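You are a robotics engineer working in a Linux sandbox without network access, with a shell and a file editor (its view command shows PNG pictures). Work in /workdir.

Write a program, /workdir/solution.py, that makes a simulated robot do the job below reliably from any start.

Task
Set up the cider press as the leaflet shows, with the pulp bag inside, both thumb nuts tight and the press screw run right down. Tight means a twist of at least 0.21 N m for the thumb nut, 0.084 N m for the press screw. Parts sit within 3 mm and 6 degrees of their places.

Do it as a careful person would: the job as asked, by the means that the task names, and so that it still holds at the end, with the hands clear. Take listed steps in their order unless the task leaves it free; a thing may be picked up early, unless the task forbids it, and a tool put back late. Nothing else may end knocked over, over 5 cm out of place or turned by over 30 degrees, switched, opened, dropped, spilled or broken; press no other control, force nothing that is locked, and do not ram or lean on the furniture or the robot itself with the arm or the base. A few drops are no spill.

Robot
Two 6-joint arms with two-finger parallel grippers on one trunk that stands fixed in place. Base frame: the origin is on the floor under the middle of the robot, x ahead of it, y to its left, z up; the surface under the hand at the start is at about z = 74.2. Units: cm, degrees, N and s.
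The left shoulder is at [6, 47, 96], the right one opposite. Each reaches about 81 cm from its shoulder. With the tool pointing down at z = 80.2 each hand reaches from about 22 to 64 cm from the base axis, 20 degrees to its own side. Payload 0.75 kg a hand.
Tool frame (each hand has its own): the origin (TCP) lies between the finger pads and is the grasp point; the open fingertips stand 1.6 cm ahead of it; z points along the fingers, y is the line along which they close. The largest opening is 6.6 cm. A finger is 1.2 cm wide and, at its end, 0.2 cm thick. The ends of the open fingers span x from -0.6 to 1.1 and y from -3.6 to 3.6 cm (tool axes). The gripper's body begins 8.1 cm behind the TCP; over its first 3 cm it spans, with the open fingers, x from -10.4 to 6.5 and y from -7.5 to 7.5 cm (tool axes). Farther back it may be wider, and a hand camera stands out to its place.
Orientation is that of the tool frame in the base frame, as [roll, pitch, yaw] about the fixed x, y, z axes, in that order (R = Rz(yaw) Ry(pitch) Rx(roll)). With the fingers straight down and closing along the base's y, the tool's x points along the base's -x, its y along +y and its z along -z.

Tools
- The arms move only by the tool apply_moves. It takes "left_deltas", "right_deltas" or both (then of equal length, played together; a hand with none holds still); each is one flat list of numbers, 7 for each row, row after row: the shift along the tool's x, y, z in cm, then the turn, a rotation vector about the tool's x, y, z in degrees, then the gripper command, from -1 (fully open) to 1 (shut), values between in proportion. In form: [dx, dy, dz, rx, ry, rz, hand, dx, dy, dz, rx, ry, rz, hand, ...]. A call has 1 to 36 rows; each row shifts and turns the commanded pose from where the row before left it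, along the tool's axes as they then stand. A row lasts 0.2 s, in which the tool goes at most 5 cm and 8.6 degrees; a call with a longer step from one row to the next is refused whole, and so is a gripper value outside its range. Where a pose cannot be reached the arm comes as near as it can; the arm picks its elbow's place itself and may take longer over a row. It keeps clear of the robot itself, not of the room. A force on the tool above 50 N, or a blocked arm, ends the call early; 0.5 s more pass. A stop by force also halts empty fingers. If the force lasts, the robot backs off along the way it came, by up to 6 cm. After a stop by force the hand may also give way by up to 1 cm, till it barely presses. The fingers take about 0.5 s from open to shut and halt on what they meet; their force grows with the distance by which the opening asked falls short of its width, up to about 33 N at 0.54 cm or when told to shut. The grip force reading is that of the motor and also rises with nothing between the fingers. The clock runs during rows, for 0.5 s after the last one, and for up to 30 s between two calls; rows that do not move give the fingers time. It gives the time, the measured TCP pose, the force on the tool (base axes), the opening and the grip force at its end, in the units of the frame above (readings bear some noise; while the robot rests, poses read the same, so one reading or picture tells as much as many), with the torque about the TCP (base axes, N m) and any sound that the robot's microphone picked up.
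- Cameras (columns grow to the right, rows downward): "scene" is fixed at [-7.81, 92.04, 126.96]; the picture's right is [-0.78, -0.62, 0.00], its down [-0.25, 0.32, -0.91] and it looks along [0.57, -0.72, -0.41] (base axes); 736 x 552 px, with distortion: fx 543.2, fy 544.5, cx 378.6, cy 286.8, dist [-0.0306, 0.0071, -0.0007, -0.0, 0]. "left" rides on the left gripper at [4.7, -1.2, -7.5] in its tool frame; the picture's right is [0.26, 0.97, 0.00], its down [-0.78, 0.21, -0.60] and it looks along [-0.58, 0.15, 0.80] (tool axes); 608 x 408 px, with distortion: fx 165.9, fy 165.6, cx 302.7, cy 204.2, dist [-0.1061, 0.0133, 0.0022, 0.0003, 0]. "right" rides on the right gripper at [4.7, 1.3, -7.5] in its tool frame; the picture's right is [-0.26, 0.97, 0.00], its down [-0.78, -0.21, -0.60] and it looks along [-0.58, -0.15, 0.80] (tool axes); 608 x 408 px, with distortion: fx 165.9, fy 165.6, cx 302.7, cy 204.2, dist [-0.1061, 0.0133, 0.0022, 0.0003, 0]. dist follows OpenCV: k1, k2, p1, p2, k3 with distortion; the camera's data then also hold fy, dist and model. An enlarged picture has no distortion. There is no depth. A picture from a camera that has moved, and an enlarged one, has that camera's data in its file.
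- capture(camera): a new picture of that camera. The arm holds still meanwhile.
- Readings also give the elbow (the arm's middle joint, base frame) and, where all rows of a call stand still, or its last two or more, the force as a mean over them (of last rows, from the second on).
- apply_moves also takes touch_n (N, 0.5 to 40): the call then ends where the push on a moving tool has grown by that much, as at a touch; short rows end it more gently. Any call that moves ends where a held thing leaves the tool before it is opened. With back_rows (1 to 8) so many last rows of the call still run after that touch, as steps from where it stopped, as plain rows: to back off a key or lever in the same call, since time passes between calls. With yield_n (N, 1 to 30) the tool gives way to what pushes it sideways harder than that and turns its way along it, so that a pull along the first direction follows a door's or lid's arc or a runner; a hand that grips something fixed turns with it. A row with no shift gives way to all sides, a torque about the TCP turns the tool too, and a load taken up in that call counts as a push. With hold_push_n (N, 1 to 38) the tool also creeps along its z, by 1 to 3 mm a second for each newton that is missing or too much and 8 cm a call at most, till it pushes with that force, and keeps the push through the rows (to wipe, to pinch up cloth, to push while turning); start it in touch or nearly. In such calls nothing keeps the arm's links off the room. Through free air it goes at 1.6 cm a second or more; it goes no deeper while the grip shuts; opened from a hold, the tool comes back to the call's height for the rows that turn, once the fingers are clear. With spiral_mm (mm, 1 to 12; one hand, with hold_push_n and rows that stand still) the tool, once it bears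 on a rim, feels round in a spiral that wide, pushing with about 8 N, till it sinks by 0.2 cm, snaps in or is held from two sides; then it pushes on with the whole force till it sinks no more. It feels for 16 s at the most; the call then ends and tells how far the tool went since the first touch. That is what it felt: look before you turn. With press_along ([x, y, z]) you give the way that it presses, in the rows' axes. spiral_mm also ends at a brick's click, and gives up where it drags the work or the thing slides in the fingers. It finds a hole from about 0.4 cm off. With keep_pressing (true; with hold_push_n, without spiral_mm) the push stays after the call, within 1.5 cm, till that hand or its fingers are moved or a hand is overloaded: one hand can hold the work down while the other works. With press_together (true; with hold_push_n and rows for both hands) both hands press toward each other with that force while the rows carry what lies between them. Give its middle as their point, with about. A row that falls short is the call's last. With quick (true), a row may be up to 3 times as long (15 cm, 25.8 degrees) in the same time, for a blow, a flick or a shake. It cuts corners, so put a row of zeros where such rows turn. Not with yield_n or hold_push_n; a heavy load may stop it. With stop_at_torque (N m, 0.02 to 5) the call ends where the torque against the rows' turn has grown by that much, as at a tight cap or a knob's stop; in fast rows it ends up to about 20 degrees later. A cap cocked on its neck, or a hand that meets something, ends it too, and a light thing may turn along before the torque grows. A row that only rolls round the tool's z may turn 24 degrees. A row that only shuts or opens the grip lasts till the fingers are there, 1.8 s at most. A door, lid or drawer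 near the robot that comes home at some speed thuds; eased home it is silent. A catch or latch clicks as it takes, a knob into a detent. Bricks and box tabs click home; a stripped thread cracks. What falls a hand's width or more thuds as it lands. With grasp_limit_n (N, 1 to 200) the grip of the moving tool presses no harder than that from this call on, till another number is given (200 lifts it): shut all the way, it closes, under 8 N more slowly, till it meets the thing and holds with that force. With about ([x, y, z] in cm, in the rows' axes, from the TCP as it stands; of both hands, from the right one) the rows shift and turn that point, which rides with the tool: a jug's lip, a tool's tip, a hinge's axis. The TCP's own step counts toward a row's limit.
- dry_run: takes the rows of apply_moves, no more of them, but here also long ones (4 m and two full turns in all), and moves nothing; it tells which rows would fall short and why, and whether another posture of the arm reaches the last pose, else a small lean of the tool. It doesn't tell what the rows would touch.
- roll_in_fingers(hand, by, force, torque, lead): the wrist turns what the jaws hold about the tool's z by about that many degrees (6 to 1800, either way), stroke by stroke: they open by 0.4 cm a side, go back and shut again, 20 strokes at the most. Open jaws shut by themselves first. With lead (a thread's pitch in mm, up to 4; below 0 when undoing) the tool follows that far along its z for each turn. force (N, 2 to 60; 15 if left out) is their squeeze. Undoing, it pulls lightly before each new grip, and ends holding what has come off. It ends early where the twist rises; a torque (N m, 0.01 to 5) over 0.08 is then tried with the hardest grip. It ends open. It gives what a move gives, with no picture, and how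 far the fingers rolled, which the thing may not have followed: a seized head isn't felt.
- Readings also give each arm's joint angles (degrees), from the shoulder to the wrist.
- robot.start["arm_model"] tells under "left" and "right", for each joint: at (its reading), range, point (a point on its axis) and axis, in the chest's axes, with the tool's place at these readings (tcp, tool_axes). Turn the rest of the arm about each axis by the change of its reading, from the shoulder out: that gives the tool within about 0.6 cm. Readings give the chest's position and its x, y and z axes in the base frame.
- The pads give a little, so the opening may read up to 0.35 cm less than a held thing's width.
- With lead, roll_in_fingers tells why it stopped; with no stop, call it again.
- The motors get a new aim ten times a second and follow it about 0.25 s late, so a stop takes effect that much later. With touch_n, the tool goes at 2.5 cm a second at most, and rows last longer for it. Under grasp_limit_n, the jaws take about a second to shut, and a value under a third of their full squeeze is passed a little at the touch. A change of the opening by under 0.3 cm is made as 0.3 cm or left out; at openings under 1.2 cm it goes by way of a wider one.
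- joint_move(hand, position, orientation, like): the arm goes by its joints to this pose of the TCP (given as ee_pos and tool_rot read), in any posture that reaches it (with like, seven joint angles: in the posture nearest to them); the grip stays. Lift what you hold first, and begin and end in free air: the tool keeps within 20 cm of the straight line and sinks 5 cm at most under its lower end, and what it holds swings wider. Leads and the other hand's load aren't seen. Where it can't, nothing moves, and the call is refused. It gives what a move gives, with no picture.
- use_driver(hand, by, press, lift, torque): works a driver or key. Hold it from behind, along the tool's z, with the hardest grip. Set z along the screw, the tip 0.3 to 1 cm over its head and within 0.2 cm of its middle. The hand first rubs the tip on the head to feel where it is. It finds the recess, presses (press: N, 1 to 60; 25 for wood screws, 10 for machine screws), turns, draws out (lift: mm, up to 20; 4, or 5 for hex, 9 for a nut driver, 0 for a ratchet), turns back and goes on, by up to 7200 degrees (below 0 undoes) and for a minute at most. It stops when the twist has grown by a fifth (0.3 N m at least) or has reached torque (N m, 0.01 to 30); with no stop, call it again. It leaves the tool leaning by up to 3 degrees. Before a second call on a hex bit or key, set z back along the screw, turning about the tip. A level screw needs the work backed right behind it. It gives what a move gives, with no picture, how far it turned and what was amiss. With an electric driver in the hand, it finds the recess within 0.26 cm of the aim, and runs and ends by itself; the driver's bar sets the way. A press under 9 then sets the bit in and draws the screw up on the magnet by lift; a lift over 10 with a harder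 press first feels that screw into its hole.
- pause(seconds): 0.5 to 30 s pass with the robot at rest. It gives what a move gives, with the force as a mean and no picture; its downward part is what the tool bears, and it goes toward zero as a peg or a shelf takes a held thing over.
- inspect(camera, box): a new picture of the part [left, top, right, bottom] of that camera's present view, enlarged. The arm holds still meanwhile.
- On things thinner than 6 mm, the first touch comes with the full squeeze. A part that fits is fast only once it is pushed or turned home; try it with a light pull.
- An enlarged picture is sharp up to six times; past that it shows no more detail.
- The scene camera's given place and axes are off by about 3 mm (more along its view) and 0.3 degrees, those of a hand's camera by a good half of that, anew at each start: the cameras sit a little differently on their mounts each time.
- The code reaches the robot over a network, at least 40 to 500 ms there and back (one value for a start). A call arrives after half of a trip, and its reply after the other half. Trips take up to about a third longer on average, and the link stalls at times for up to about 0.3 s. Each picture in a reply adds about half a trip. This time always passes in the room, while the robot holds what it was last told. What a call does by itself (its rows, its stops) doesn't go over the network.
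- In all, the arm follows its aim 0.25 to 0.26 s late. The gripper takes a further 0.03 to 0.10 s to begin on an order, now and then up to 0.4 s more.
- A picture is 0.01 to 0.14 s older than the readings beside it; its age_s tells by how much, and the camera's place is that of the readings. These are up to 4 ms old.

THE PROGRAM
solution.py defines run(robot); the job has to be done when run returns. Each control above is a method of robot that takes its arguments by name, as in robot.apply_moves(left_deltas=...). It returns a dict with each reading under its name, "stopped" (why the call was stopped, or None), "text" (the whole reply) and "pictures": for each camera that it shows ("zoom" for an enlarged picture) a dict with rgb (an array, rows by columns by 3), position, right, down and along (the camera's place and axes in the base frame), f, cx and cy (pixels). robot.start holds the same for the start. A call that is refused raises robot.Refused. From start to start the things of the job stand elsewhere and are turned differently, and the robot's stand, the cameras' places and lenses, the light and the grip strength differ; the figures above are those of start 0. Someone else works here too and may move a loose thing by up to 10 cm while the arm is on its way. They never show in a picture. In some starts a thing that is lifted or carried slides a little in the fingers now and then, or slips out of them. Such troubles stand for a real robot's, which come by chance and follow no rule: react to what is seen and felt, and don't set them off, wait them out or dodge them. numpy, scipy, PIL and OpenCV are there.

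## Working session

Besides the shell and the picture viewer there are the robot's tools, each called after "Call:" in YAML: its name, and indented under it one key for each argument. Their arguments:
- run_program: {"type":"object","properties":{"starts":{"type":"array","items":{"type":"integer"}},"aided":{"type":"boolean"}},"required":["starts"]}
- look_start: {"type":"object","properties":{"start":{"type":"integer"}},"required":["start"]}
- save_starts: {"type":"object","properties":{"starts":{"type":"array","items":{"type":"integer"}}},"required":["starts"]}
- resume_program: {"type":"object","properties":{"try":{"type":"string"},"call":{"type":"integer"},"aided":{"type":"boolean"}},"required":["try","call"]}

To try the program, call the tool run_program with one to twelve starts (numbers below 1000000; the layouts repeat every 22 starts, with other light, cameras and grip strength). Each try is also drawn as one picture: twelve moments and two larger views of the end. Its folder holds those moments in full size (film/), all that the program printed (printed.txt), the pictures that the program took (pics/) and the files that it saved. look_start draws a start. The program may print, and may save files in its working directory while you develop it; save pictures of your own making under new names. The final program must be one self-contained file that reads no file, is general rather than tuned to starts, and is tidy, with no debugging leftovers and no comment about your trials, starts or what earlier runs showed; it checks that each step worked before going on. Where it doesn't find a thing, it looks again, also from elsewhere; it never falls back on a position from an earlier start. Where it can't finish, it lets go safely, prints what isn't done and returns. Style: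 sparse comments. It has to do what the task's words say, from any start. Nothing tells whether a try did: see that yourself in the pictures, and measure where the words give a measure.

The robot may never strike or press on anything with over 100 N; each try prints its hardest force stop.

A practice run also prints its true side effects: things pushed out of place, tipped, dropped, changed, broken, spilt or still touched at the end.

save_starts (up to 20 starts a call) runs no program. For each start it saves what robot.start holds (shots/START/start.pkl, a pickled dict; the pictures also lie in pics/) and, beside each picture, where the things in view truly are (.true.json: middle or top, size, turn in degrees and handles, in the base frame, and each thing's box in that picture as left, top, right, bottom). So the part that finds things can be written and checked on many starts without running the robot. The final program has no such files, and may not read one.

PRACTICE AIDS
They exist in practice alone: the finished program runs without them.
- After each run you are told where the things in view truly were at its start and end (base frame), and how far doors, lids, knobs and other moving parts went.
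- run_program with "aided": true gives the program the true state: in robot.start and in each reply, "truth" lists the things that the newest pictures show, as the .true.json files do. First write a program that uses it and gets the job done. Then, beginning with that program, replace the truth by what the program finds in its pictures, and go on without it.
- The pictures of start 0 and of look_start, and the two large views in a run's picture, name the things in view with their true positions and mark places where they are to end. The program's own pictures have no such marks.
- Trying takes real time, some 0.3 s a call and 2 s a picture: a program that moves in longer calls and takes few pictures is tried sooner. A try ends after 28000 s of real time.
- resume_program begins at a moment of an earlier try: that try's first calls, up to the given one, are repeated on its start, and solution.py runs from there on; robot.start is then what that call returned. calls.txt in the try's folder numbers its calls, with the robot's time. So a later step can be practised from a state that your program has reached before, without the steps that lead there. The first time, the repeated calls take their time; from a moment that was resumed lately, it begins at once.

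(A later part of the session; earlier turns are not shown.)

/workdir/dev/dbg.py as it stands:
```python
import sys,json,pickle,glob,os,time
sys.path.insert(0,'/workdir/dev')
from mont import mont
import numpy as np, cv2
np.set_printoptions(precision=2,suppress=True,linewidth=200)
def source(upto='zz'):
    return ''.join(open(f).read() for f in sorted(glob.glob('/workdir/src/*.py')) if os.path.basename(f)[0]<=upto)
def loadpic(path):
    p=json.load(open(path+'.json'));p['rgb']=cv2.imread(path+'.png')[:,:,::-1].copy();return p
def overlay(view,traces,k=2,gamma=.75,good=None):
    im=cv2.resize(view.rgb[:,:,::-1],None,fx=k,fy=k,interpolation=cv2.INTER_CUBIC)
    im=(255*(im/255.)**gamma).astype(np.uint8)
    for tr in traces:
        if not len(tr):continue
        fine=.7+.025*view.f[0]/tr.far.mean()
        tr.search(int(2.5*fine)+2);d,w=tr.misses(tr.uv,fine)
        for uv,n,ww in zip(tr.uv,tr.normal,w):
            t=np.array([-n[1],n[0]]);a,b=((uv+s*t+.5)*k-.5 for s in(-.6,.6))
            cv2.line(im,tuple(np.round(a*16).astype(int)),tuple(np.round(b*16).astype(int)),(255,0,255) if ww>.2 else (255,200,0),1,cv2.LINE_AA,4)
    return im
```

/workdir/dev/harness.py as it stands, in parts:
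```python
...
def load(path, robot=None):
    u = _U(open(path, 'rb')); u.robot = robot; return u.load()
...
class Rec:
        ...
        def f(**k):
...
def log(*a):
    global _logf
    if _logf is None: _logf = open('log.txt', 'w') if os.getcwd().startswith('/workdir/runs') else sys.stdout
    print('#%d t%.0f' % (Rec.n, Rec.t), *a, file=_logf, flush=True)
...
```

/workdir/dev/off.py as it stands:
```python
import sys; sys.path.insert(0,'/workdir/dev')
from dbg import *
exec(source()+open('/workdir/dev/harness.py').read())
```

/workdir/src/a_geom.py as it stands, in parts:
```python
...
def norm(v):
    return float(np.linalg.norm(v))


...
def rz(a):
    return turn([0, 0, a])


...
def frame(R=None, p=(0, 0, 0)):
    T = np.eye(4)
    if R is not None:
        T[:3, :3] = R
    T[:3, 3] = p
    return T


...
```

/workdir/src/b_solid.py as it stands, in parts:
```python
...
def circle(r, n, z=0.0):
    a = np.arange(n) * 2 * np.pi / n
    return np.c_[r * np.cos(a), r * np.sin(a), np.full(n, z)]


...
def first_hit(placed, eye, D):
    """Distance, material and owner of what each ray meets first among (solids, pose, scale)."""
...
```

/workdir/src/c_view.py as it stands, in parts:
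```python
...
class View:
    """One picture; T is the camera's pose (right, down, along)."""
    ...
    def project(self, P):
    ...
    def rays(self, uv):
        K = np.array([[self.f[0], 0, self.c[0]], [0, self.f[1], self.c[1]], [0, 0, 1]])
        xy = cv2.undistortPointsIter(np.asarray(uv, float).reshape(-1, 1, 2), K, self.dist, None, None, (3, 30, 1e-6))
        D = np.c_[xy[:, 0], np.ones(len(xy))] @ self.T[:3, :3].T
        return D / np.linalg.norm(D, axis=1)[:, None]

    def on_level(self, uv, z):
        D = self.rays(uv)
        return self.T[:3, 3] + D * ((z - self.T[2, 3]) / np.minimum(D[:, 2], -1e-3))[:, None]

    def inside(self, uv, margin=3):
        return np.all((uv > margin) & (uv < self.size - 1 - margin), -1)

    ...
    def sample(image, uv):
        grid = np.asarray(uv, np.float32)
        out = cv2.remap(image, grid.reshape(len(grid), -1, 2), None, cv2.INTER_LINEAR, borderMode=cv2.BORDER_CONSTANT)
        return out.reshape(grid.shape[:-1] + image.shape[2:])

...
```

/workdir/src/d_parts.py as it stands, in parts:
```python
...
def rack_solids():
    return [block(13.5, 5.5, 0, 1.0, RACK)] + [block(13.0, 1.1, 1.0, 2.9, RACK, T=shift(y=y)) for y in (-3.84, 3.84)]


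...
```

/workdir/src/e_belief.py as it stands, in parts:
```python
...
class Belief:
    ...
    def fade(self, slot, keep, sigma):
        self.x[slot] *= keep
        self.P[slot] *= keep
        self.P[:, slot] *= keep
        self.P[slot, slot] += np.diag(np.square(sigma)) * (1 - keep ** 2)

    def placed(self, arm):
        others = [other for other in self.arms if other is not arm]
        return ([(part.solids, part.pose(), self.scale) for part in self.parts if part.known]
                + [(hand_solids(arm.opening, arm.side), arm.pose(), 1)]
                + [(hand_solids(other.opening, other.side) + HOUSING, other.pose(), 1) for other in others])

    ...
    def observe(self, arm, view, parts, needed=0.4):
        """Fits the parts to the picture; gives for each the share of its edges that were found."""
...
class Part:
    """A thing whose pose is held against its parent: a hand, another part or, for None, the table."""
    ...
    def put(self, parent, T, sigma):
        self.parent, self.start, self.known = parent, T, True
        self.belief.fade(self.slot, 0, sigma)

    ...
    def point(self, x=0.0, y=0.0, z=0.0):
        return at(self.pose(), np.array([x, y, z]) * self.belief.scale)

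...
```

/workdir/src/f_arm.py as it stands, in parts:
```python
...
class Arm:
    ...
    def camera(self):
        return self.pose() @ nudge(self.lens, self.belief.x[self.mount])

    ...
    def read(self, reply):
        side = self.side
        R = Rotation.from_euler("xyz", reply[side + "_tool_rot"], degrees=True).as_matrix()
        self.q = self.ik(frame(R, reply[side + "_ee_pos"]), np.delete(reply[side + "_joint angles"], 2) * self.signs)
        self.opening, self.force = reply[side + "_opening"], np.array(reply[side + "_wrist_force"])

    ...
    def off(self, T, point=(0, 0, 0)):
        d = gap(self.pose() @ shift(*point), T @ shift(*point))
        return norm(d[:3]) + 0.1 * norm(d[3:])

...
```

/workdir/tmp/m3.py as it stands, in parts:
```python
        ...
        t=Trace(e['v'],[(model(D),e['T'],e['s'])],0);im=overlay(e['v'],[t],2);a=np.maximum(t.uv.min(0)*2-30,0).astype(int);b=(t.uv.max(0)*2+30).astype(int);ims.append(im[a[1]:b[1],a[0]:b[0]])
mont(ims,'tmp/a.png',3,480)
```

Call:
run_program:
  starts: [0,1,3,6,7,8,9,11]
  aided: true

```text
start 0: the program ran to its end; ended at 81 s after 65 calls; force stops 0; side effects: none; picture: runs/009_start0/film.png
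truly, at the start (base frame, cm): press base middle [60.3, 6.2, 83.4], turned -91.0 degrees; oak stave middle [37.2, -3.8, 80.8], turned -89.0 degrees; oak stave middle [37.3, -9.1, 80.8], turned -89.0 degrees; oak stave middle [37.4, -14.3, 80.8], turned -89.0 degrees; oak stave middle [37.5, -19.6, 80.8], turned -89.0 degrees; oak stave middle [37.7, -24.9, 80.8], turned -89.0 degrees; oak stave middle [44.7, -3.6, 80.8], turned -89.0 degrees; oak stave middle [44.8, -8.9, 80.8], turned -89.0 degrees; oak stave middle [44.9, -14.2, 80.8], turned -89.0 degrees; oak stave middle [45.1, -19.4, 80.8], turned -89.0 degrees; oak stave middle [45.2, -24.7, 80.8], turned -89.0 degrees; top hoop middle [60.3, 52.0, 75.1], turned 32.0 degrees; pulp bag middle [66.6, 29.7, 80.0], turned -49.0 degrees; pressing plate middle [50.4, 32.7, 75.6], turned 7.0 degrees; crossbeam middle [41.3, 33.7, 75.1], turned -88.0 degrees; thumb nut middle [42.4, 10.6, 74.9], turned 137.0 degrees
truly, at the end (base frame, cm): press base middle [60.3, 6.2, 83.4], turned -91.0 degrees; oak stave middle [37.2, -3.8, 80.8], turned -89.0 degrees; oak stave middle [37.3, -9.1, 80.8], turned -89.0 degrees; oak stave middle [37.4, -14.3, 80.8], turned -89.0 degrees; oak stave middle [37.5, -19.6, 80.8], turned -89.0 degrees; oak stave middle [37.7, -24.9, 80.8], turned -89.0 degrees; oak stave middle [44.7, -3.6, 80.8], turned -89.0 degrees; oak stave middle [44.8, -8.9, 80.8], turned -89.0 degrees; oak stave middle [44.9, -14.2, 80.8], turned -89.0 degrees; oak stave middle [45.1, -19.4, 80.8], turned -89.0 degrees; oak stave middle [45.2, -24.7, 80.8], turned -89.0 degrees; top hoop middle [60.3, 52.0, 75.1], turned 32.0 degrees; pulp bag middle [66.6, 29.7, 80.0], turned -49.0 degrees; pressing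 plate middle [50.4, 32.7, 75.6], turned 7.0 degrees; crossbeam middle [41.3, 33.7, 75.1], turned -88.0 degrees; thumb nut middle [42.4, 10.6, 74.9], turned 137.0 degrees

start 1: the program ran to its end; ended at 85 s after 65 calls; force stops 0; side effects: none; picture: runs/009_start1/film.png
truly, at the start (base frame, cm): press base middle [52.5, 7.9, 82.4], turned -89.0 degrees; oak stave middle [33.3, -12.5, 79.9], turned -98.0 degrees; oak stave middle [32.6, -17.7, 79.9], turned -98.0 degrees; oak stave middle [31.9, -22.8, 79.9], turned -98.0 degrees; oak stave middle [31.2, -28.0, 79.9], turned -98.0 degrees; oak stave middle [30.5, -33.1, 79.9], turned -98.0 degrees; oak stave middle [40.7, -13.5, 79.9], turned -98.0 degrees; oak stave middle [40.0, -18.7, 79.9], turned -98.0 degrees; oak stave middle [39.3, -23.8, 79.9], turned -98.0 degrees; oak stave middle [38.6, -29.0, 79.9], turned -98.0 degrees; oak stave middle [37.9, -34.1, 79.9], turned -98.0 degrees; top hoop middle [53.6, 55.7, 74.3], turned 44.0 degrees; pulp bag middle [58.7, 27.2, 79.1], turned -85.0 degrees; pressing plate middle [47.2, 32.5, 74.7], turned 85.0 degrees; crossbeam middle [33.4, 32.3, 74.3], turned 102.0 degrees; thumb nut middle [32.3, 14.9, 74.1], turned -19.0 degrees
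truly, at the end (base frame, cm): press base middle [52.5, 7.9, 82.4], turned -89.0 degrees; oak stave middle [33.3, -12.5, 79.9], turned -98.0 degrees; oak stave middle [32.6, -17.7, 79.9], turned -98.0 degrees; oak stave middle [31.9, -22.8, 79.9], turned -98.0 degrees; oak stave middle [31.2, -28.0, 79.9], turned -98.0 degrees; oak stave middle [30.5, -33.1, 79.9], turned -98.0 degrees; oak stave middle [40.7, -13.5, 79.9], turned -98.0 degrees; oak stave middle [40.0, -18.7, 79.9], turned -98.0 degrees; oak stave middle [39.3, -23.8, 79.9], turned -98.0 degrees; oak stave middle [38.6, -29.0, 79.9], turned -98.0 degrees; oak stave middle [37.9, -34.1, 79.9], turned -98.0 degrees; top hoop middle [53.6, 55.7, 74.3], turned 44.0 degrees; pulp bag middle [58.7, 27.2, 79.1], turned -85.0 degrees; pressing plate middle [47.2, 32.5, 74.7], turned 85.0 degrees; crossbeam middle [33.4, 32.3, 74.3], turned 102.0 degrees; thumb nut middle [32.3, 14.9, 74.1], turned -19.0 degrees

start 3: the program ran to its end; ended at 70 s after 65 calls; force stops 0; side effects: none; picture: runs/009_start3/film.png
truly, at the start (base frame, cm): press base middle [54.2, -3.7, 84.6], turned -90.0 degrees; oak stave middle [30.3, -25.0, 81.9], turned -91.0 degrees; oak stave middle [30.2, -30.6, 81.9], turned -91.0 degrees; oak stave middle [30.0, -36.1, 81.9], turned -91.0 degrees; oak stave middle [29.9, -41.7, 81.9], turned -91.0 degrees; oak stave middle [29.7, -47.3, 81.9], turned -91.0 degrees; oak stave middle [38.3, -25.2, 81.9], turned -91.0 degrees; oak stave middle [38.1, -30.8, 81.9], turned -91.0 degrees; oak stave middle [38.0, -36.3, 81.9], turned -91.0 degrees; oak stave middle [37.9, -41.9, 81.9], turned -91.0 degrees; oak stave middle [37.7, -47.5, 81.9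], turned -91.0 degrees; top hoop middle [50.4, 35.6, 75.9], turned 144.0 degrees; pulp bag middle [58.9, 18.1, 81.0], turned -170.0 degrees; pressing plate middle [44.5, 19.7, 76.3], turned 173.0 degrees; crossbeam middle [33.9, 24.2, 75.9], turned -86.0 degrees; thumb nut middle [36.7, 4.1, 75.6], turned -29.0 degrees
truly, at the end (base frame, cm): press base middle [54.2, -3.7, 84.6], turned -90.0 degrees; oak stave middle [30.3, -25.0, 81.9], turned -91.0 degrees; oak stave middle [30.2, -30.6, 81.9], turned -91.0 degrees; oak stave middle [30.0, -36.1, 81.9], turned -91.0 degrees; oak stave middle [29.9, -41.7, 81.9], turned -91.0 degrees; oak stave middle [29.7, -47.3, 81.9], turned -91.0 degrees; oak stave middle [38.3, -25.2, 81.9], turned -91.0 degrees; oak stave middle [38.1, -30.8, 81.9], turned -91.0 degrees; oak stave middle [38.0, -36.3, 81.9], turned -91.0 degrees; oak stave middle [37.9, -41.9, 81.9], turned -91.0 degrees; oak stave middle [37.7, -47.5, 81.9], turned -91.0 degrees; top hoop middle [50.4, 35.6, 75.9], turned 144.0 degrees; pulp bag middle [58.9, 18.1, 81.0], turned -170.0 degrees; pressing plate middle [44.5, 19.7, 76.3], turned 173.0 degrees; crossbeam middle [33.9, 24.2, 75.9], turned -86.0 degrees; thumb nut middle [36.7, 4.1, 75.6], turned -29.0 degrees

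start 6: the program ran to its end; ended at 94 s after 65 calls; force stops 0; side effects: none; picture: runs/009_start6/film.png
truly, at the start (base frame, cm): press base middle [51.4, 2.2, 82.7], turned -104.0 degrees; oak stave middle [35.1, -22.6, 80.1], turned -97.0 degrees; oak stave middle [34.4, -27.8, 80.1], turned -97.0 degrees; oak stave middle [33.7, -32.9, 80.1], turned -97.0 degrees; oak stave middle [33.0, -38.1, 80.1], turned -97.0 degrees; oak stave middle [32.4, -43.3, 80.1], turned -97.0 degrees; oak stave middle [42.5, -23.6, 80.1], turned -97.0 degrees; oak stave middle [41.8, -28.7, 80.1], turned -97.0 degrees; oak stave middle [41.1, -33.9, 80.1], turned -97.0 degrees; oak stave middle [40.4, -39.1, 80.1], turned -97.0 degrees; oak stave middle [39.8, -44.3, 80.1], turned -97.0 degrees; top hoop middle [54.2, 41.3, 74.5], turned 59.0 degrees; pulp bag middle [56.0, 26.7, 79.3], turned -90.0 degrees; pressing plate middle [38.8, 37.8, 74.9], turned 94.0 degrees; crossbeam middle [28.5, 31.9, 74.5], turned -86.0 degrees; thumb nut middle [34.3, 13.6, 74.3], turned -140.0 degrees
truly, at the end (base frame, cm): press base middle [51.4, 2.2, 82.7], turned -104.0 degrees; oak stave middle [35.1, -22.6, 80.1], turned -97.0 degrees; oak stave middle [34.4, -27.8, 80.1], turned -97.0 degrees; oak stave middle [33.7, -32.9, 80.1], turned -97.0 degrees; oak stave middle [33.0, -38.1, 80.1], turned -97.0 degrees; oak stave middle [32.4, -43.3, 80.1], turned -97.0 degrees; oak stave middle [42.5, -23.6, 80.1], turned -97.0 degrees; oak stave middle [41.8, -28.7, 80.1], turned -97.0 degrees; oak stave middle [41.1, -33.9, 80.1], turned -97.0 degrees; oak stave middle [40.4, -39.1, 80.1], turned -97.0 degrees; oak stave middle [39.8, -44.3, 80.1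], turned -97.0 degrees; top hoop middle [54.2, 41.3, 74.5], turned 59.0 degrees; pulp bag middle [56.0, 26.7, 79.3], turned -90.0 degrees; pressing plate middle [38.8, 37.8, 74.9], turned 94.0 degrees; crossbeam middle [28.5, 31.9, 74.5], turned -86.0 degrees; thumb nut middle [34.3, 13.6, 74.3], turned -140.0 degrees

start 7: the program ran to its end; ended at 84 s after 65 calls; force stops 0; side effects: none; picture: runs/009_start7/film.png
truly, at the start (base frame, cm): press base middle [46.3, -2.0, 82.9], turned -87.0 degrees; oak stave middle [30.8, -21.7, 80.4], turned -92.0 degrees; oak stave middle [30.6, -26.9, 80.4], turned -92.0 degrees; oak stave middle [30.4, -32.2, 80.4], turned -92.0 degrees; oak stave middle [30.3, -37.4, 80.4], turned -92.0 degrees; oak stave middle [30.1, -42.6, 80.4], turned -92.0 degrees; oak stave middle [38.3, -22.0, 80.4], turned -92.0 degrees; oak stave middle [38.1, -27.2, 80.4], turned -92.0 degrees; oak stave middle [37.9, -32.4, 80.4], turned -92.0 degrees; oak stave middle [37.7, -37.6, 80.4], turned -92.0 degrees; oak stave middle [37.5, -42.9, 80.4], turned -92.0 degrees; top hoop middle [52.3, 40.2, 74.7], turned 111.0 degrees; pulp bag middle [62.6, 18.9, 79.6], turned -89.0 degrees; pressing plate middle [49.2, 23.7, 75.2], turned -44.0 degrees; crossbeam middle [31.6, 18.4, 74.7], turned 92.0 degrees; thumb nut middle [30.0, -3.3, 74.5], turned -147.0 degrees
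truly, at the end (base frame, cm): press base middle [46.3, -2.0, 82.9], turned -87.0 degrees; oak stave middle [30.8, -21.7, 80.4], turned -92.0 degrees; oak stave middle [30.6, -26.9, 80.4], turned -92.0 degrees; oak stave middle [30.4, -32.2, 80.4], turned -92.0 degrees; oak stave middle [30.3, -37.4, 80.4], turned -92.0 degrees; oak stave middle [30.1, -42.6, 80.4], turned -92.0 degrees; oak stave middle [38.3, -22.0, 80.4], turned -92.0 degrees; oak stave middle [38.1, -27.2, 80.4], turned -92.0 degrees; oak stave middle [37.9, -32.4, 80.4], turned -92.0 degrees; oak stave middle [37.7, -37.6, 80.4], turned -92.0 degrees; oak stave middle [37.5, -42.9, 80.4], turned -92.0 degrees; top hoop middle [52.3, 40.2, 74.7], turned 111.0 degrees; pulp bag middle [62.6, 18.9, 79.6], turned -89.0 degrees; pressing plate middle [49.2, 23.7, 75.2], turned -44.0 degrees; crossbeam middle [31.6, 18.4, 74.7], turned 92.0 degrees; thumb nut middle [30.0, -3.3, 74.5], turned -147.0 degrees

start 8: the program ran to its end; ended at 90 s after 65 calls; force stops 0; side effects: none; picture: runs/009_start8/film.png
truly, at the start (base frame, cm): press base middle [60.0, 6.8, 84.0], turned 91.0 degrees; oak stave middle [35.1, -13.8, 81.3], turned -81.0 degrees; oak stave middle [36.0, -19.5, 81.3], turned -81.0 degrees; oak stave middle [36.9, -25.2, 81.3], turned -81.0 degrees; oak stave middle [37.8, -30.8, 81.3], turned -81.0 degrees; oak stave middle [38.7, -36.5, 81.3], turned -81.0 degrees; oak stave middle [43.1, -12.6, 81.3], turned -81.0 degrees; oak stave middle [44.0, -18.2, 81.3], turned -81.0 degrees; oak stave middle [44.9, -23.9, 81.3], turned -81.0 degrees; oak stave middle [45.8, -29.5, 81.3], turned -81.0 degrees; oak stave middle [46.7, -35.2, 81.3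], turned -81.0 degrees; top hoop middle [56.5, 47.1, 75.1], turned 155.0 degrees; pulp bag middle [59.3, 29.3, 80.4], turned -88.0 degrees; pressing plate middle [34.4, 20.5, 75.6], turned 131.0 degrees; crossbeam middle [34.5, 45.2, 75.1], turned -79.0 degrees; thumb nut middle [43.8, 9.4, 74.8], turned 12.0 degrees
truly, at the end (base frame, cm): press base middle [60.0, 6.8, 84.0], turned 91.0 degrees; oak stave middle [35.1, -13.8, 81.3], turned -81.0 degrees; oak stave middle [36.0, -19.5, 81.3], turned -81.0 degrees; oak stave middle [36.9, -25.2, 81.3], turned -81.0 degrees; oak stave middle [37.8, -30.8, 81.3], turned -81.0 degrees; oak stave middle [38.7, -36.5, 81.3], turned -81.0 degrees; oak stave middle [43.1, -12.6, 81.3], turned -81.0 degrees; oak stave middle [44.0, -18.2, 81.3], turned -81.0 degrees; oak stave middle [44.9, -23.9, 81.3], turned -81.0 degrees; oak stave middle [45.8, -29.5, 81.3], turned -81.0 degrees; oak stave middle [46.7, -35.2, 81.3], turned -81.0 degrees; top hoop middle [56.5, 47.1, 75.1], turned 155.0 degrees; pulp bag middle [59.3, 29.3, 80.4], turned -88.0 degrees; pressing plate middle [34.4, 20.5, 75.6], turned 131.0 degrees; crossbeam middle [34.5, 45.2, 75.1], turned -79.0 degrees; thumb nut middle [43.8, 9.4, 74.8], turned 12.0 degrees

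start 9: the program ran to its end; ended at 77 s after 65 calls; force stops 0; side effects: none; picture: runs/009_start9/film.png
truly, at the start (base frame, cm): press base middle [49.8, -1.4, 82.5], turned 92.0 degrees; oak stave middle [36.9, -26.0, 79.9], turned -100.0 degrees; oak stave middle [35.9, -31.2, 79.9], turned -100.0 degrees; oak stave middle [35.0, -36.4, 79.9], turned -100.0 degrees; oak stave middle [34.0, -41.6, 79.9], turned -100.0 degrees; oak stave middle [33.1, -46.8, 79.9], turned -100.0 degrees; oak stave middle [44.3, -27.4, 79.9], turned -100.0 degrees; oak stave middle [43.3, -32.6, 79.9], turned -100.0 degrees; oak stave middle [42.4, -37.8, 79.9], turned -100.0 degrees; oak stave middle [41.5, -43.0, 79.9], turned -100.0 degrees; oak stave middle [40.5, -48.2, 79.9], turned -100.0 degrees; top hoop middle [56.1, 41.1, 74.2], turned 13.0 degrees; pulp bag middle [55.5, 21.8, 79.1], turned -63.0 degrees; pressing plate middle [43.1, 24.7, 74.6], turned 96.0 degrees; crossbeam middle [29.9, 30.6, 74.2], turned -104.0 degrees; thumb nut middle [43.7, 15.3, 74.0], turned -44.0 degrees
truly, at the end (base frame, cm): press base middle [49.8, -1.4, 82.5], turned 92.0 degrees; oak stave middle [36.9, -26.0, 79.9], turned -100.0 degrees; oak stave middle [35.9, -31.2, 79.9], turned -100.0 degrees; oak stave middle [35.0, -36.4, 79.9], turned -100.0 degrees; oak stave middle [34.0, -41.6, 79.9], turned -100.0 degrees; oak stave middle [33.1, -46.8, 79.9], turned -100.0 degrees; oak stave middle [44.3, -27.4, 79.9], turned -100.0 degrees; oak stave middle [43.3, -32.6, 79.9], turned -100.0 degrees; oak stave middle [42.4, -37.8, 79.9], turned -100.0 degrees; oak stave middle [41.5, -43.0, 79.9], turned -100.0 degrees; oak stave middle [40.5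, -48.2, 79.9], turned -100.0 degrees; top hoop middle [56.1, 41.1, 74.2], turned 13.0 degrees; pulp bag middle [55.5, 21.8, 79.1], turned -63.0 degrees; pressing plate middle [43.1, 24.7, 74.6], turned 96.0 degrees; crossbeam middle [29.9, 30.6, 74.2], turned -104.0 degrees; thumb nut middle [43.7, 15.3, 74.0], turned -44.0 degrees

start 11: the program ran to its end; ended at 76 s after 65 calls; force stops 0; side effects: none; picture: runs/009_start11/film.png
truly, at the start (base frame, cm): press base middle [51.3, 2.7, 83.5], turned -82.0 degrees; oak stave middle [31.8, -19.9, 80.9], turned -82.0 degrees; oak stave middle [32.5, -25.3, 80.9], turned -82.0 degrees; oak stave middle [33.2, -30.7, 80.9], turned -82.0 degrees; oak stave middle [33.9, -36.1, 80.9], turned -82.0 degrees; oak stave middle [34.6, -41.5, 80.9], turned -82.0 degrees; oak stave middle [39.5, -18.9, 80.9], turned -82.0 degrees; oak stave middle [40.2, -24.3, 80.9], turned -82.0 degrees; oak stave middle [40.9, -29.7, 80.9], turned -82.0 degrees; oak stave middle [41.6, -35.1, 80.9], turned -82.0 degrees; oak stave middle [42.3, -40.4, 80.9], turned -82.0 degrees; top hoop middle [52.8, 41.9, 75.0], turned 38.0 degrees; pulp bag middle [56.8, 25.1, 80.1], turned 139.0 degrees; pressing plate middle [31.7, 15.5, 75.5], turned -14.0 degrees; crossbeam middle [36.6, 46.7, 75.0], turned 87.0 degrees; thumb nut middle [29.3, -0.3, 74.8], turned -78.0 degrees
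truly, at the end (base frame, cm): press base middle [51.3, 2.7, 83.5], turned -82.0 degrees; oak stave middle [31.8, -19.9, 80.9], turned -82.0 degrees; oak stave middle [32.5, -25.3, 80.9], turned -82.0 degrees; oak stave middle [33.2, -30.7, 80.9], turned -82.0 degrees; oak stave middle [33.9, -36.1, 80.9], turned -82.0 degrees; oak stave middle [34.6, -41.5, 80.9], turned -82.0 degrees; oak stave middle [39.5, -18.9, 80.9], turned -82.0 degrees; oak stave middle [40.2, -24.3, 80.9], turned -82.0 degrees; oak stave middle [40.9, -29.7, 80.9], turned -82.0 degrees; oak stave middle [41.6, -35.1, 80.9], turned -82.0 degrees; oak stave middle [42.3, -40.4, 80.9], turned -82.0 degrees; top hoop middle [52.8, 41.9, 75.0], turned 38.0 degrees; pulp bag middle [56.8, 25.1, 80.1], turned 139.0 degrees; pressing plate middle [31.7, 15.5, 75.5], turned -14.0 degrees; crossbeam middle [36.6, 46.7, 75.0], turned 87.0 degrees; thumb nut middle [29.3, -0.3, 74.8], turned -78.0 degrees
```

```bash
cd /workdir; awk 'NR%6==0' tmp/mem.txt | tr '\n' ';'; for d in runs/009*; do echo $d $(grep '^#' $d/replies.txt | tail -1 | cut -c1-45) $(grep ' ob ' $d/log.txt | awk '{printf "%s ", $8}'); done
```

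```text
04:34:19 344 1.15;04:34:50 611 0.69;04:35:20 743 0.42;04:35:50 1227 0.33;04:36:20 1267 0.38;04:36:50 1313 0.23;04:37:20 852 0.14;04:37:50 384 0.08;runs/009_start0 #65 apply_moves real 140 cpu 4 rss 167 {'righ 0.92 0.95 0.91 0.92 0.92 0.92 0.93 0.90 0.92 0.84 0.86 0.93 0.92 0.92
runs/009_start1 #65 apply_moves real 135 cpu 4 rss 166 {'righ 0.52 0.62 0.81 0.57 0.74 0.85 0.80 0.94 0.93 0.85 0.90 0.93 0.93 0.92
runs/009_start11 #65 apply_moves real 126 cpu 4 rss 166 {'righ 0.95 0.97 0.93 0.93 0.95 0.91 0.94 0.91 0.94 0.92 0.95 0.94 0.95 0.94
runs/009_start3 #65 apply_moves real 126 cpu 4 rss 170 {'righ 0.95 0.94 0.93 0.91 0.95 0.92 0.92 0.91 0.93 0.92 0.93 0.91 0.89 0.93
runs/009_start6 #65 apply_moves real 139 cpu 4 rss 170 {'righ 0.93 0.94 0.92 0.93 0.89 0.90 0.95 0.90 0.94 0.90 0.92 0.94 0.92 0.87
runs/009_start7 #65 apply_moves real 144 cpu 4 rss 168 {'righ 0.94 0.96 0.93 0.92 0.93 0.92 0.91 0.95 0.95 0.91 0.94 0.94 0.89 0.94
runs/009_start8 #65 apply_moves real 146 cpu 4 rss 169 {'righ 0.81 0.80 0.93 0.84 0.93 0.88 0.93 0.89 0.92 0.94 0.89 0.90 0.93 0.92
runs/009_start9 #65 apply_moves real 135 cpu 4 rss 169 {'righ 0.94 0.95 0.93 0.94 0.95 0.93 0.94 0.93 0.95 0.93 0.95 0.93 0.94 0.92
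```

```bash
cd /workdir; cat > dev/sv.py <<'E'
exec(open('/workdir/dev/off.py').read())
RUNS={int(d.split('start')[1]):d for d in sorted(glob.glob('/workdir/runs/00[689]_start*')) if os.path.exists(d+'/survey.pkl')}
def survey(n):
    B,data,truth=load(RUNS[n]+'/survey.pkl');arms={a.side:a for a in B.arms}
    for a in B.arms:B.fade(a.flex,0,a.FLEX)
    return B,[(d[0],arms[d[1]],d[2],getattr(d[3],'pic',d[3])) for d in data],truth
def viewof(d):
    d[1].q=d[2];v=View(d[3]);v.T=d[1].camera();return v
E
cat > tmp/o1.py <<'E'
exec(open('/workdir/dev/sv.py').read())
ims=[]
for n in range(12):
    B,data,truth=survey(n);k=3.5
    X,Y=np.meshgrid(np.arange(85,15,-1/k),np.arange(72,-62,-1/k),indexing='ij');P=np.stack([X,Y,X*0+B.table+1],-1)
    best=np.full(X.shape,9e9);im=np.zeros(X.shape+(3,),np.uint8)
    for d in data:
        if d[0] not in('tile','wide'):continue
        v=viewof(d);uv=v.project(P);a=d[1];a.wide.T=v.T;wv=a.wide.project(P)
        r=P-v.T[:3,3];cost=np.hypot(r[...,0],r[...,1])+(25 if d[0]=='wide' else 0)
        ok=v.inside(uv)&(wv[...,1]<142)&(r@v.T[:3,2]>5)&(cost<best)
        im[ok]=v.sample(v.rgb,uv)[ok];best[ok]=cost[ok]
    im=im[:,:,::-1].copy();cv2.putText(im,str(n),(5,20),0,.7,(0,0,255),2)
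    for sh,c in(((6,47),(255,0,0)),((6,-47),(0,160,0))):cv2.circle(im,(int((72-sh[1])*k),int((85-sh[0])*k)),int(52*k),c,1)
    ims.append(im)
cv2.imwrite('tmp/a.png',np.vstack([np.hstack(ims[i:i+3]) for i in range(0,12,3)]))
E
python3 tmp/o1.py
```

```text
(no output)
```

View /workdir/tmp/a.png

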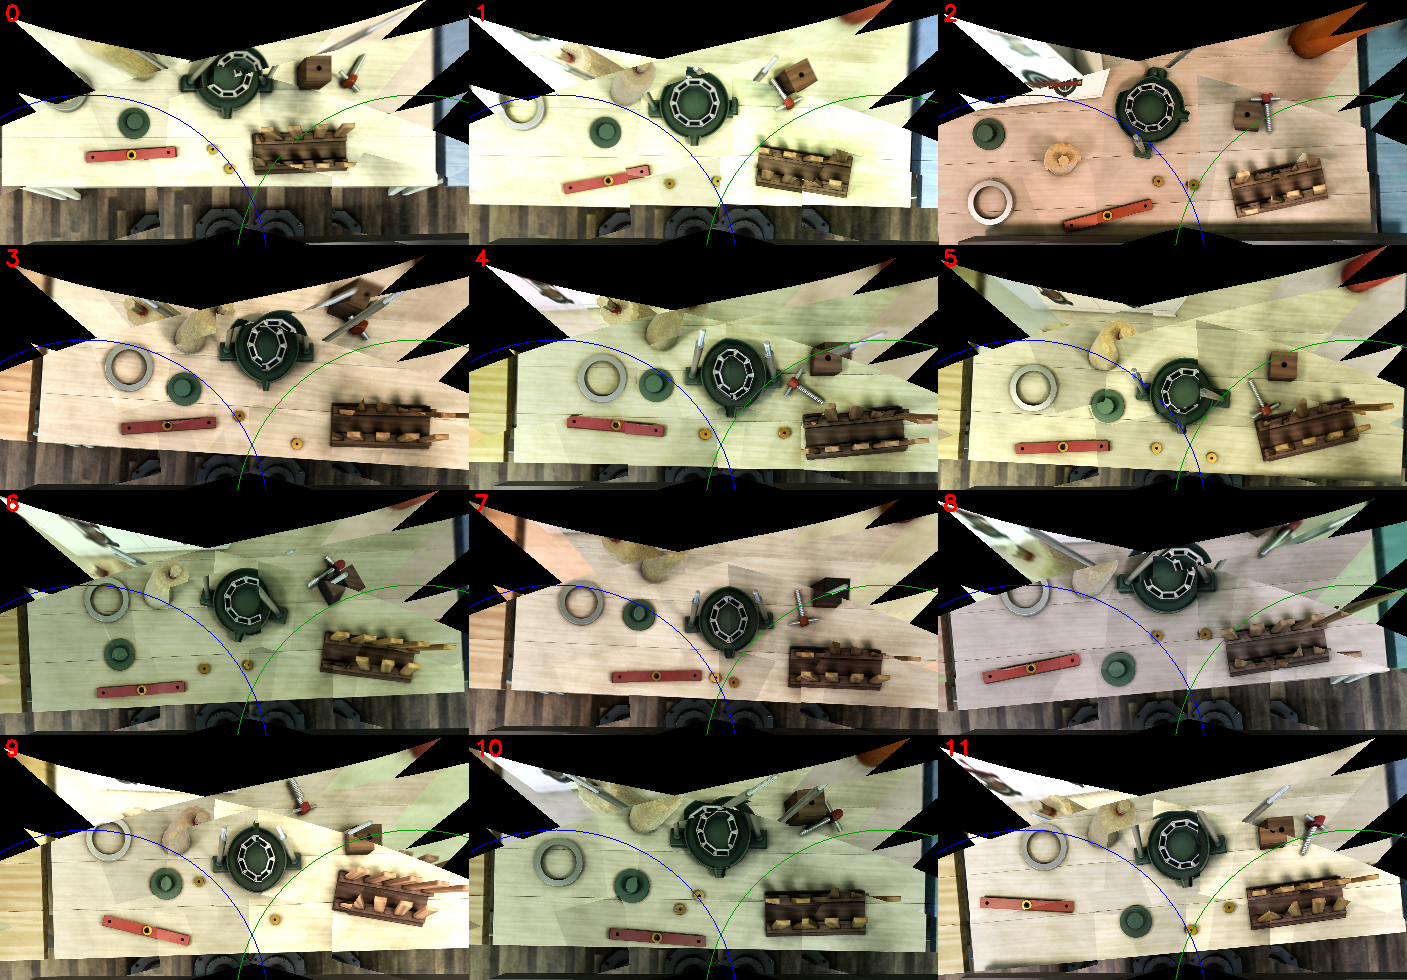

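```bash
cd /workdir; cat > tmp/o2.py <<'E'
exec(open('/workdir/dev/sv.py').read())
ims=[]
hub={0:(60,-28),1:(56,-19.5),2:(57,-22),3:(61,-31),4:(45,-20),5:(38,-22),6:(62,-24),7:(47,-23),8:(73,-29),9:(66,-32),10:(62,-33),11:(61,-35)}
for n in range(12):
    B,data,truth=survey(n);k=14;c=hub[n]
    X,Y=np.meshgrid(np.arange(c[0]+11,c[0]-11,-1/k),np.arange(c[1]+12,c[1]-12,-1/k),indexing='ij');P=np.stack([X,Y,X*0+B.table+1.3],-1)
    best=(9e9,)
    for d in data:
        if d[0] not in('tile','wide','first','firstz'):continue
        v=viewof(d);uv=v.project(P[::20,::20]);a=d[1];a.wide.T=v.T;wv=a.wide.project(P[::20,::20])
        ok=(v.inside(uv)&(wv[...,1]<150)).mean();cost=norm((np.r_[c,0]-v.T[:3,3])[:2])+(15 if v.f[0]<200 else 0)+100*(1-ok)
        if cost<best[0]:best=(cost,v)
    v=best[1];im=v.sample(v.rgb,v.project(P))[:,:,::-1].copy();cv2.putText(im,str(n),(5,20),0,.7,(0,0,255),2)
    ims.append(im)
cv2.imwrite('tmp/a.png',np.vstack([np.hstack(ims[i:i+4]) for i in range(0,12,4)]))
E
python3 tmp/o2.py
```

```text
(no output)
```

View /workdir/tmp/a.png

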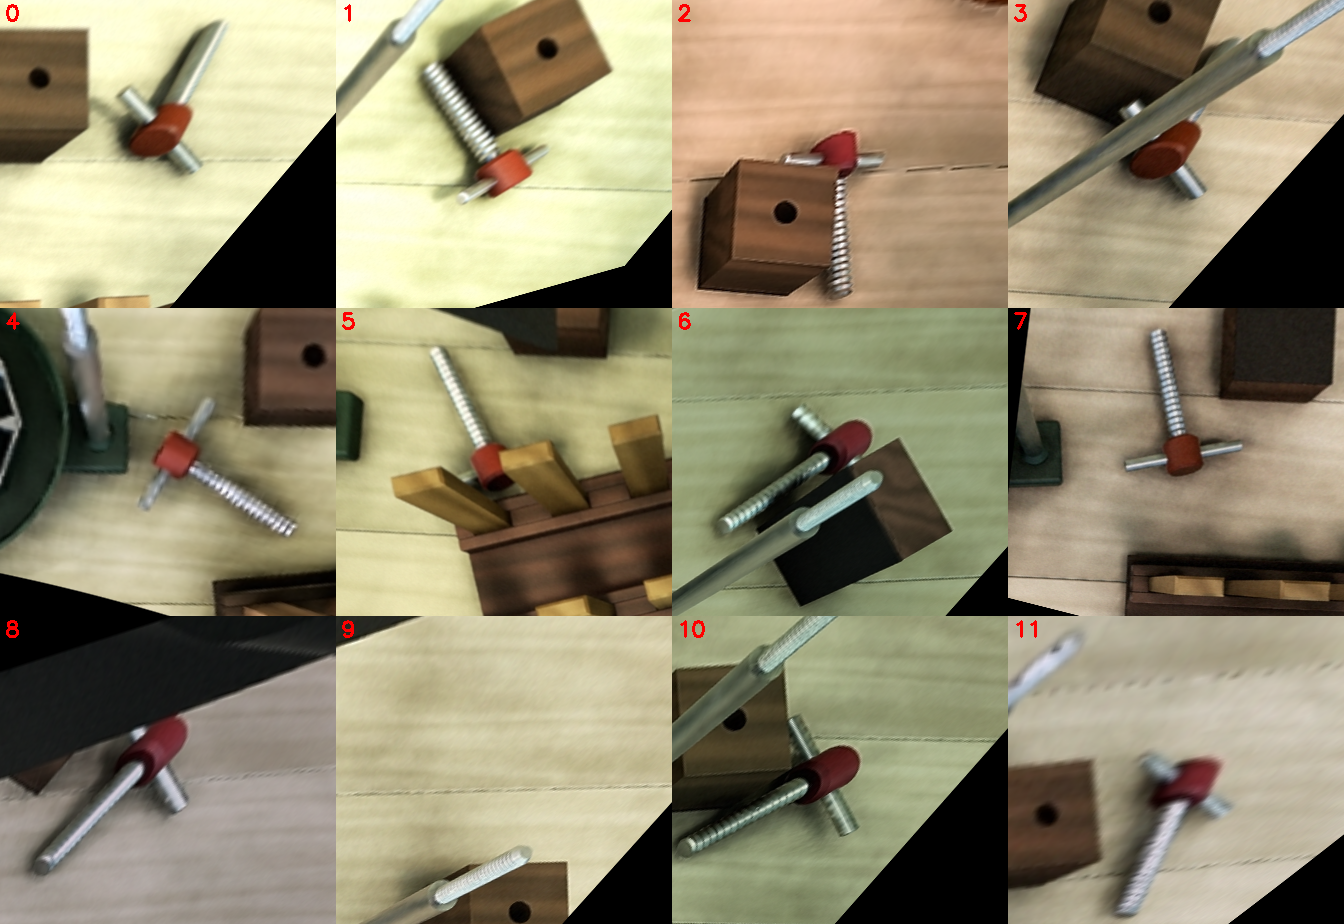

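```bash
cd /workdir; cat > tmp/c1.py <<'E'
exec(open('/workdir/dev/sv.py').read())
MOD={'top hoop':hoop_solids,'pulp bag':bag_solids,'pressing plate':plate_solids,'crossbeam':beam_solids,'thumb nut':nut_solids,'oak stave':stave_solids}
out={}
for n in range(12):
    B,data,truth=survey(n);base=B.parts[0]
    for t in truth:
        if t['name'] in MOD:Part(B,t['name'],MOD[t['name']]()).put(None,frame(rz(t['yaw']),np.r_[t['centre'][:2],1.0 if 'stave' in t['name'] else 0]),[.5,.5,.02,.1,.1,2])
    st=[p for p in B.parts if 'stave' in p.name]
    Part(B,'rack',rack_solids()).put(None,frame(st[0].start[:3,:3],np.mean([p.start[:3,3] for p in st],0)*[1,1,0]),[.5,.5,.02,.1,.1,2])
    for d in data:
        if d[0]!='tile':continue
        v=viewof(d);a=d[1];a.opening=6.6
        for p in B.parts[1:]:
            if 'stave' not in p.name and v.inside(v.project(p.point()),20):B.observe(a,v,[p])
        v.T=a.camera();uv=np.mgrid[2:v.size[0]:4,2:v.size[1]:4].transpose(2,1,0);sh=uv.shape[:2];uv=uv.reshape(-1,2)
        _,m,o=first_hit(B.placed(a)[:-1],v.T[:3,3],v.rays(uv));P=v.on_level(uv,B.table)
        rgb=cv2.blur(v.rgb,(3,3))[uv[:,1],uv[:,0]]+4.
        tab=(m==0)&(P[:,0]>33)&(P[:,0]<58)&(np.abs(P[:,1]-5)<50)
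        if tab.sum()<500:continue
        ref=np.median(rgb[tab],0);l=np.log(rgb/ref);F=np.c_[l.mean(1),l[:,0]-l[:,1],l[:,1]-l[:,2]]
        lab=np.where(tab,1000,(o+1)*20+m).reshape(sh).astype(np.float32);core=(cv2.erode(lab,np.ones((5,5)))==cv2.dilate(lab,np.ones((5,5)))).ravel()
        for key in np.unique(lab.ravel()[core]).astype(int):
            sel=core&(lab.ravel()==key);k=key//20-1
            if key==1000:name=('table',0)
            elif 0<=k<len(B.parts):name=(B.parts[k].name,key%20)
            else:continue
            if sel.sum()>5:out.setdefault(name,[]).append(F[sel][np.random.randint(sel.sum(),size=30)])
for k,v in sorted(out.items()):
    F=np.concatenate(v);print(k,len(v),*[np.percentile(F[:,j],[3,25,50,75,97]) for j in range(3)])
E
python3 tmp/c1.py | grep -v '^#'
```

```text
('base', np.int64(1)) 94 [-2.9  -1.97 -1.59 -1.36 -0.98] [-0.72 -0.47 -0.38 -0.32 -0.22] [-0.01  0.09  0.14  0.2   0.32]
('base', np.int64(4)) 37 [-1.5  -0.75 -0.49 -0.32  0.05] [-0.24 -0.1  -0.04 -0.    0.04] [-0.24 -0.1  -0.03  0.02  0.17]
('base', np.int64(11)) 35 [-3.31 -2.51 -1.65 -1.12 -0.67] [-0.79 -0.51 -0.39 -0.28 -0.12] [-0.05  0.04  0.1   0.18  0.41]
('crossbeam', np.int64(6)) 62 [-1.6  -0.82 -0.7  -0.54 -0.25] [0.36 0.53 0.65 0.74 0.92] [-0.22 -0.11 -0.04  0.04  0.35]
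('crossbeam', np.int64(7)) 22 [-3.61 -3.1  -2.86 -1.92 -0.24] [0.03 0.2  0.49 0.93 1.33] [-0.33 -0.03  0.18  0.39  1.01]
('oak stave', np.int64(5)) 300 [-1.58 -0.99 -0.74 -0.45 -0.06] [0.02 0.15 0.19 0.24 0.33] [0.03 0.21 0.28 0.37 0.56]
('pressing plate', np.int64(1)) 72 [-2.23 -1.31 -1.05 -0.86 -0.6 ] [-0.72 -0.44 -0.37 -0.32 -0.23] [0.01 0.08 0.11 0.16 0.29]
('pulp bag', np.int64(8)) 46 [-0.8  -0.47 -0.33 -0.18  0.02] [-0.03  0.02  0.05  0.08  0.16] [0.01 0.12 0.19 0.27 0.39]
('rack', np.int64(9)) 68 [-2.73 -1.71 -1.38 -1.07 -0.67] [0.1  0.17 0.21 0.26 0.36] [-0.02  0.06  0.13  0.23  0.46]
('table', 0) 161 [-0.58 -0.05  0.01  0.05  0.16] [-0.03 -0.01 -0.    0.    0.03] [-0.08 -0.02 -0.    0.02  0.11]
('thumb nut', np.int64(7)) 19 [-1.49 -1.   -0.53 -0.38 -0.09] [0.   0.13 0.19 0.26 0.43] [0.5  0.67 0.82 1.04 2.01]
('top hoop', np.int64(4)) 48 [-0.55 -0.27 -0.12  0.03  0.34] [-0.19 -0.08 -0.05 -0.03  0.02] [-0.21 -0.12 -0.08 -0.04  0.05]
```

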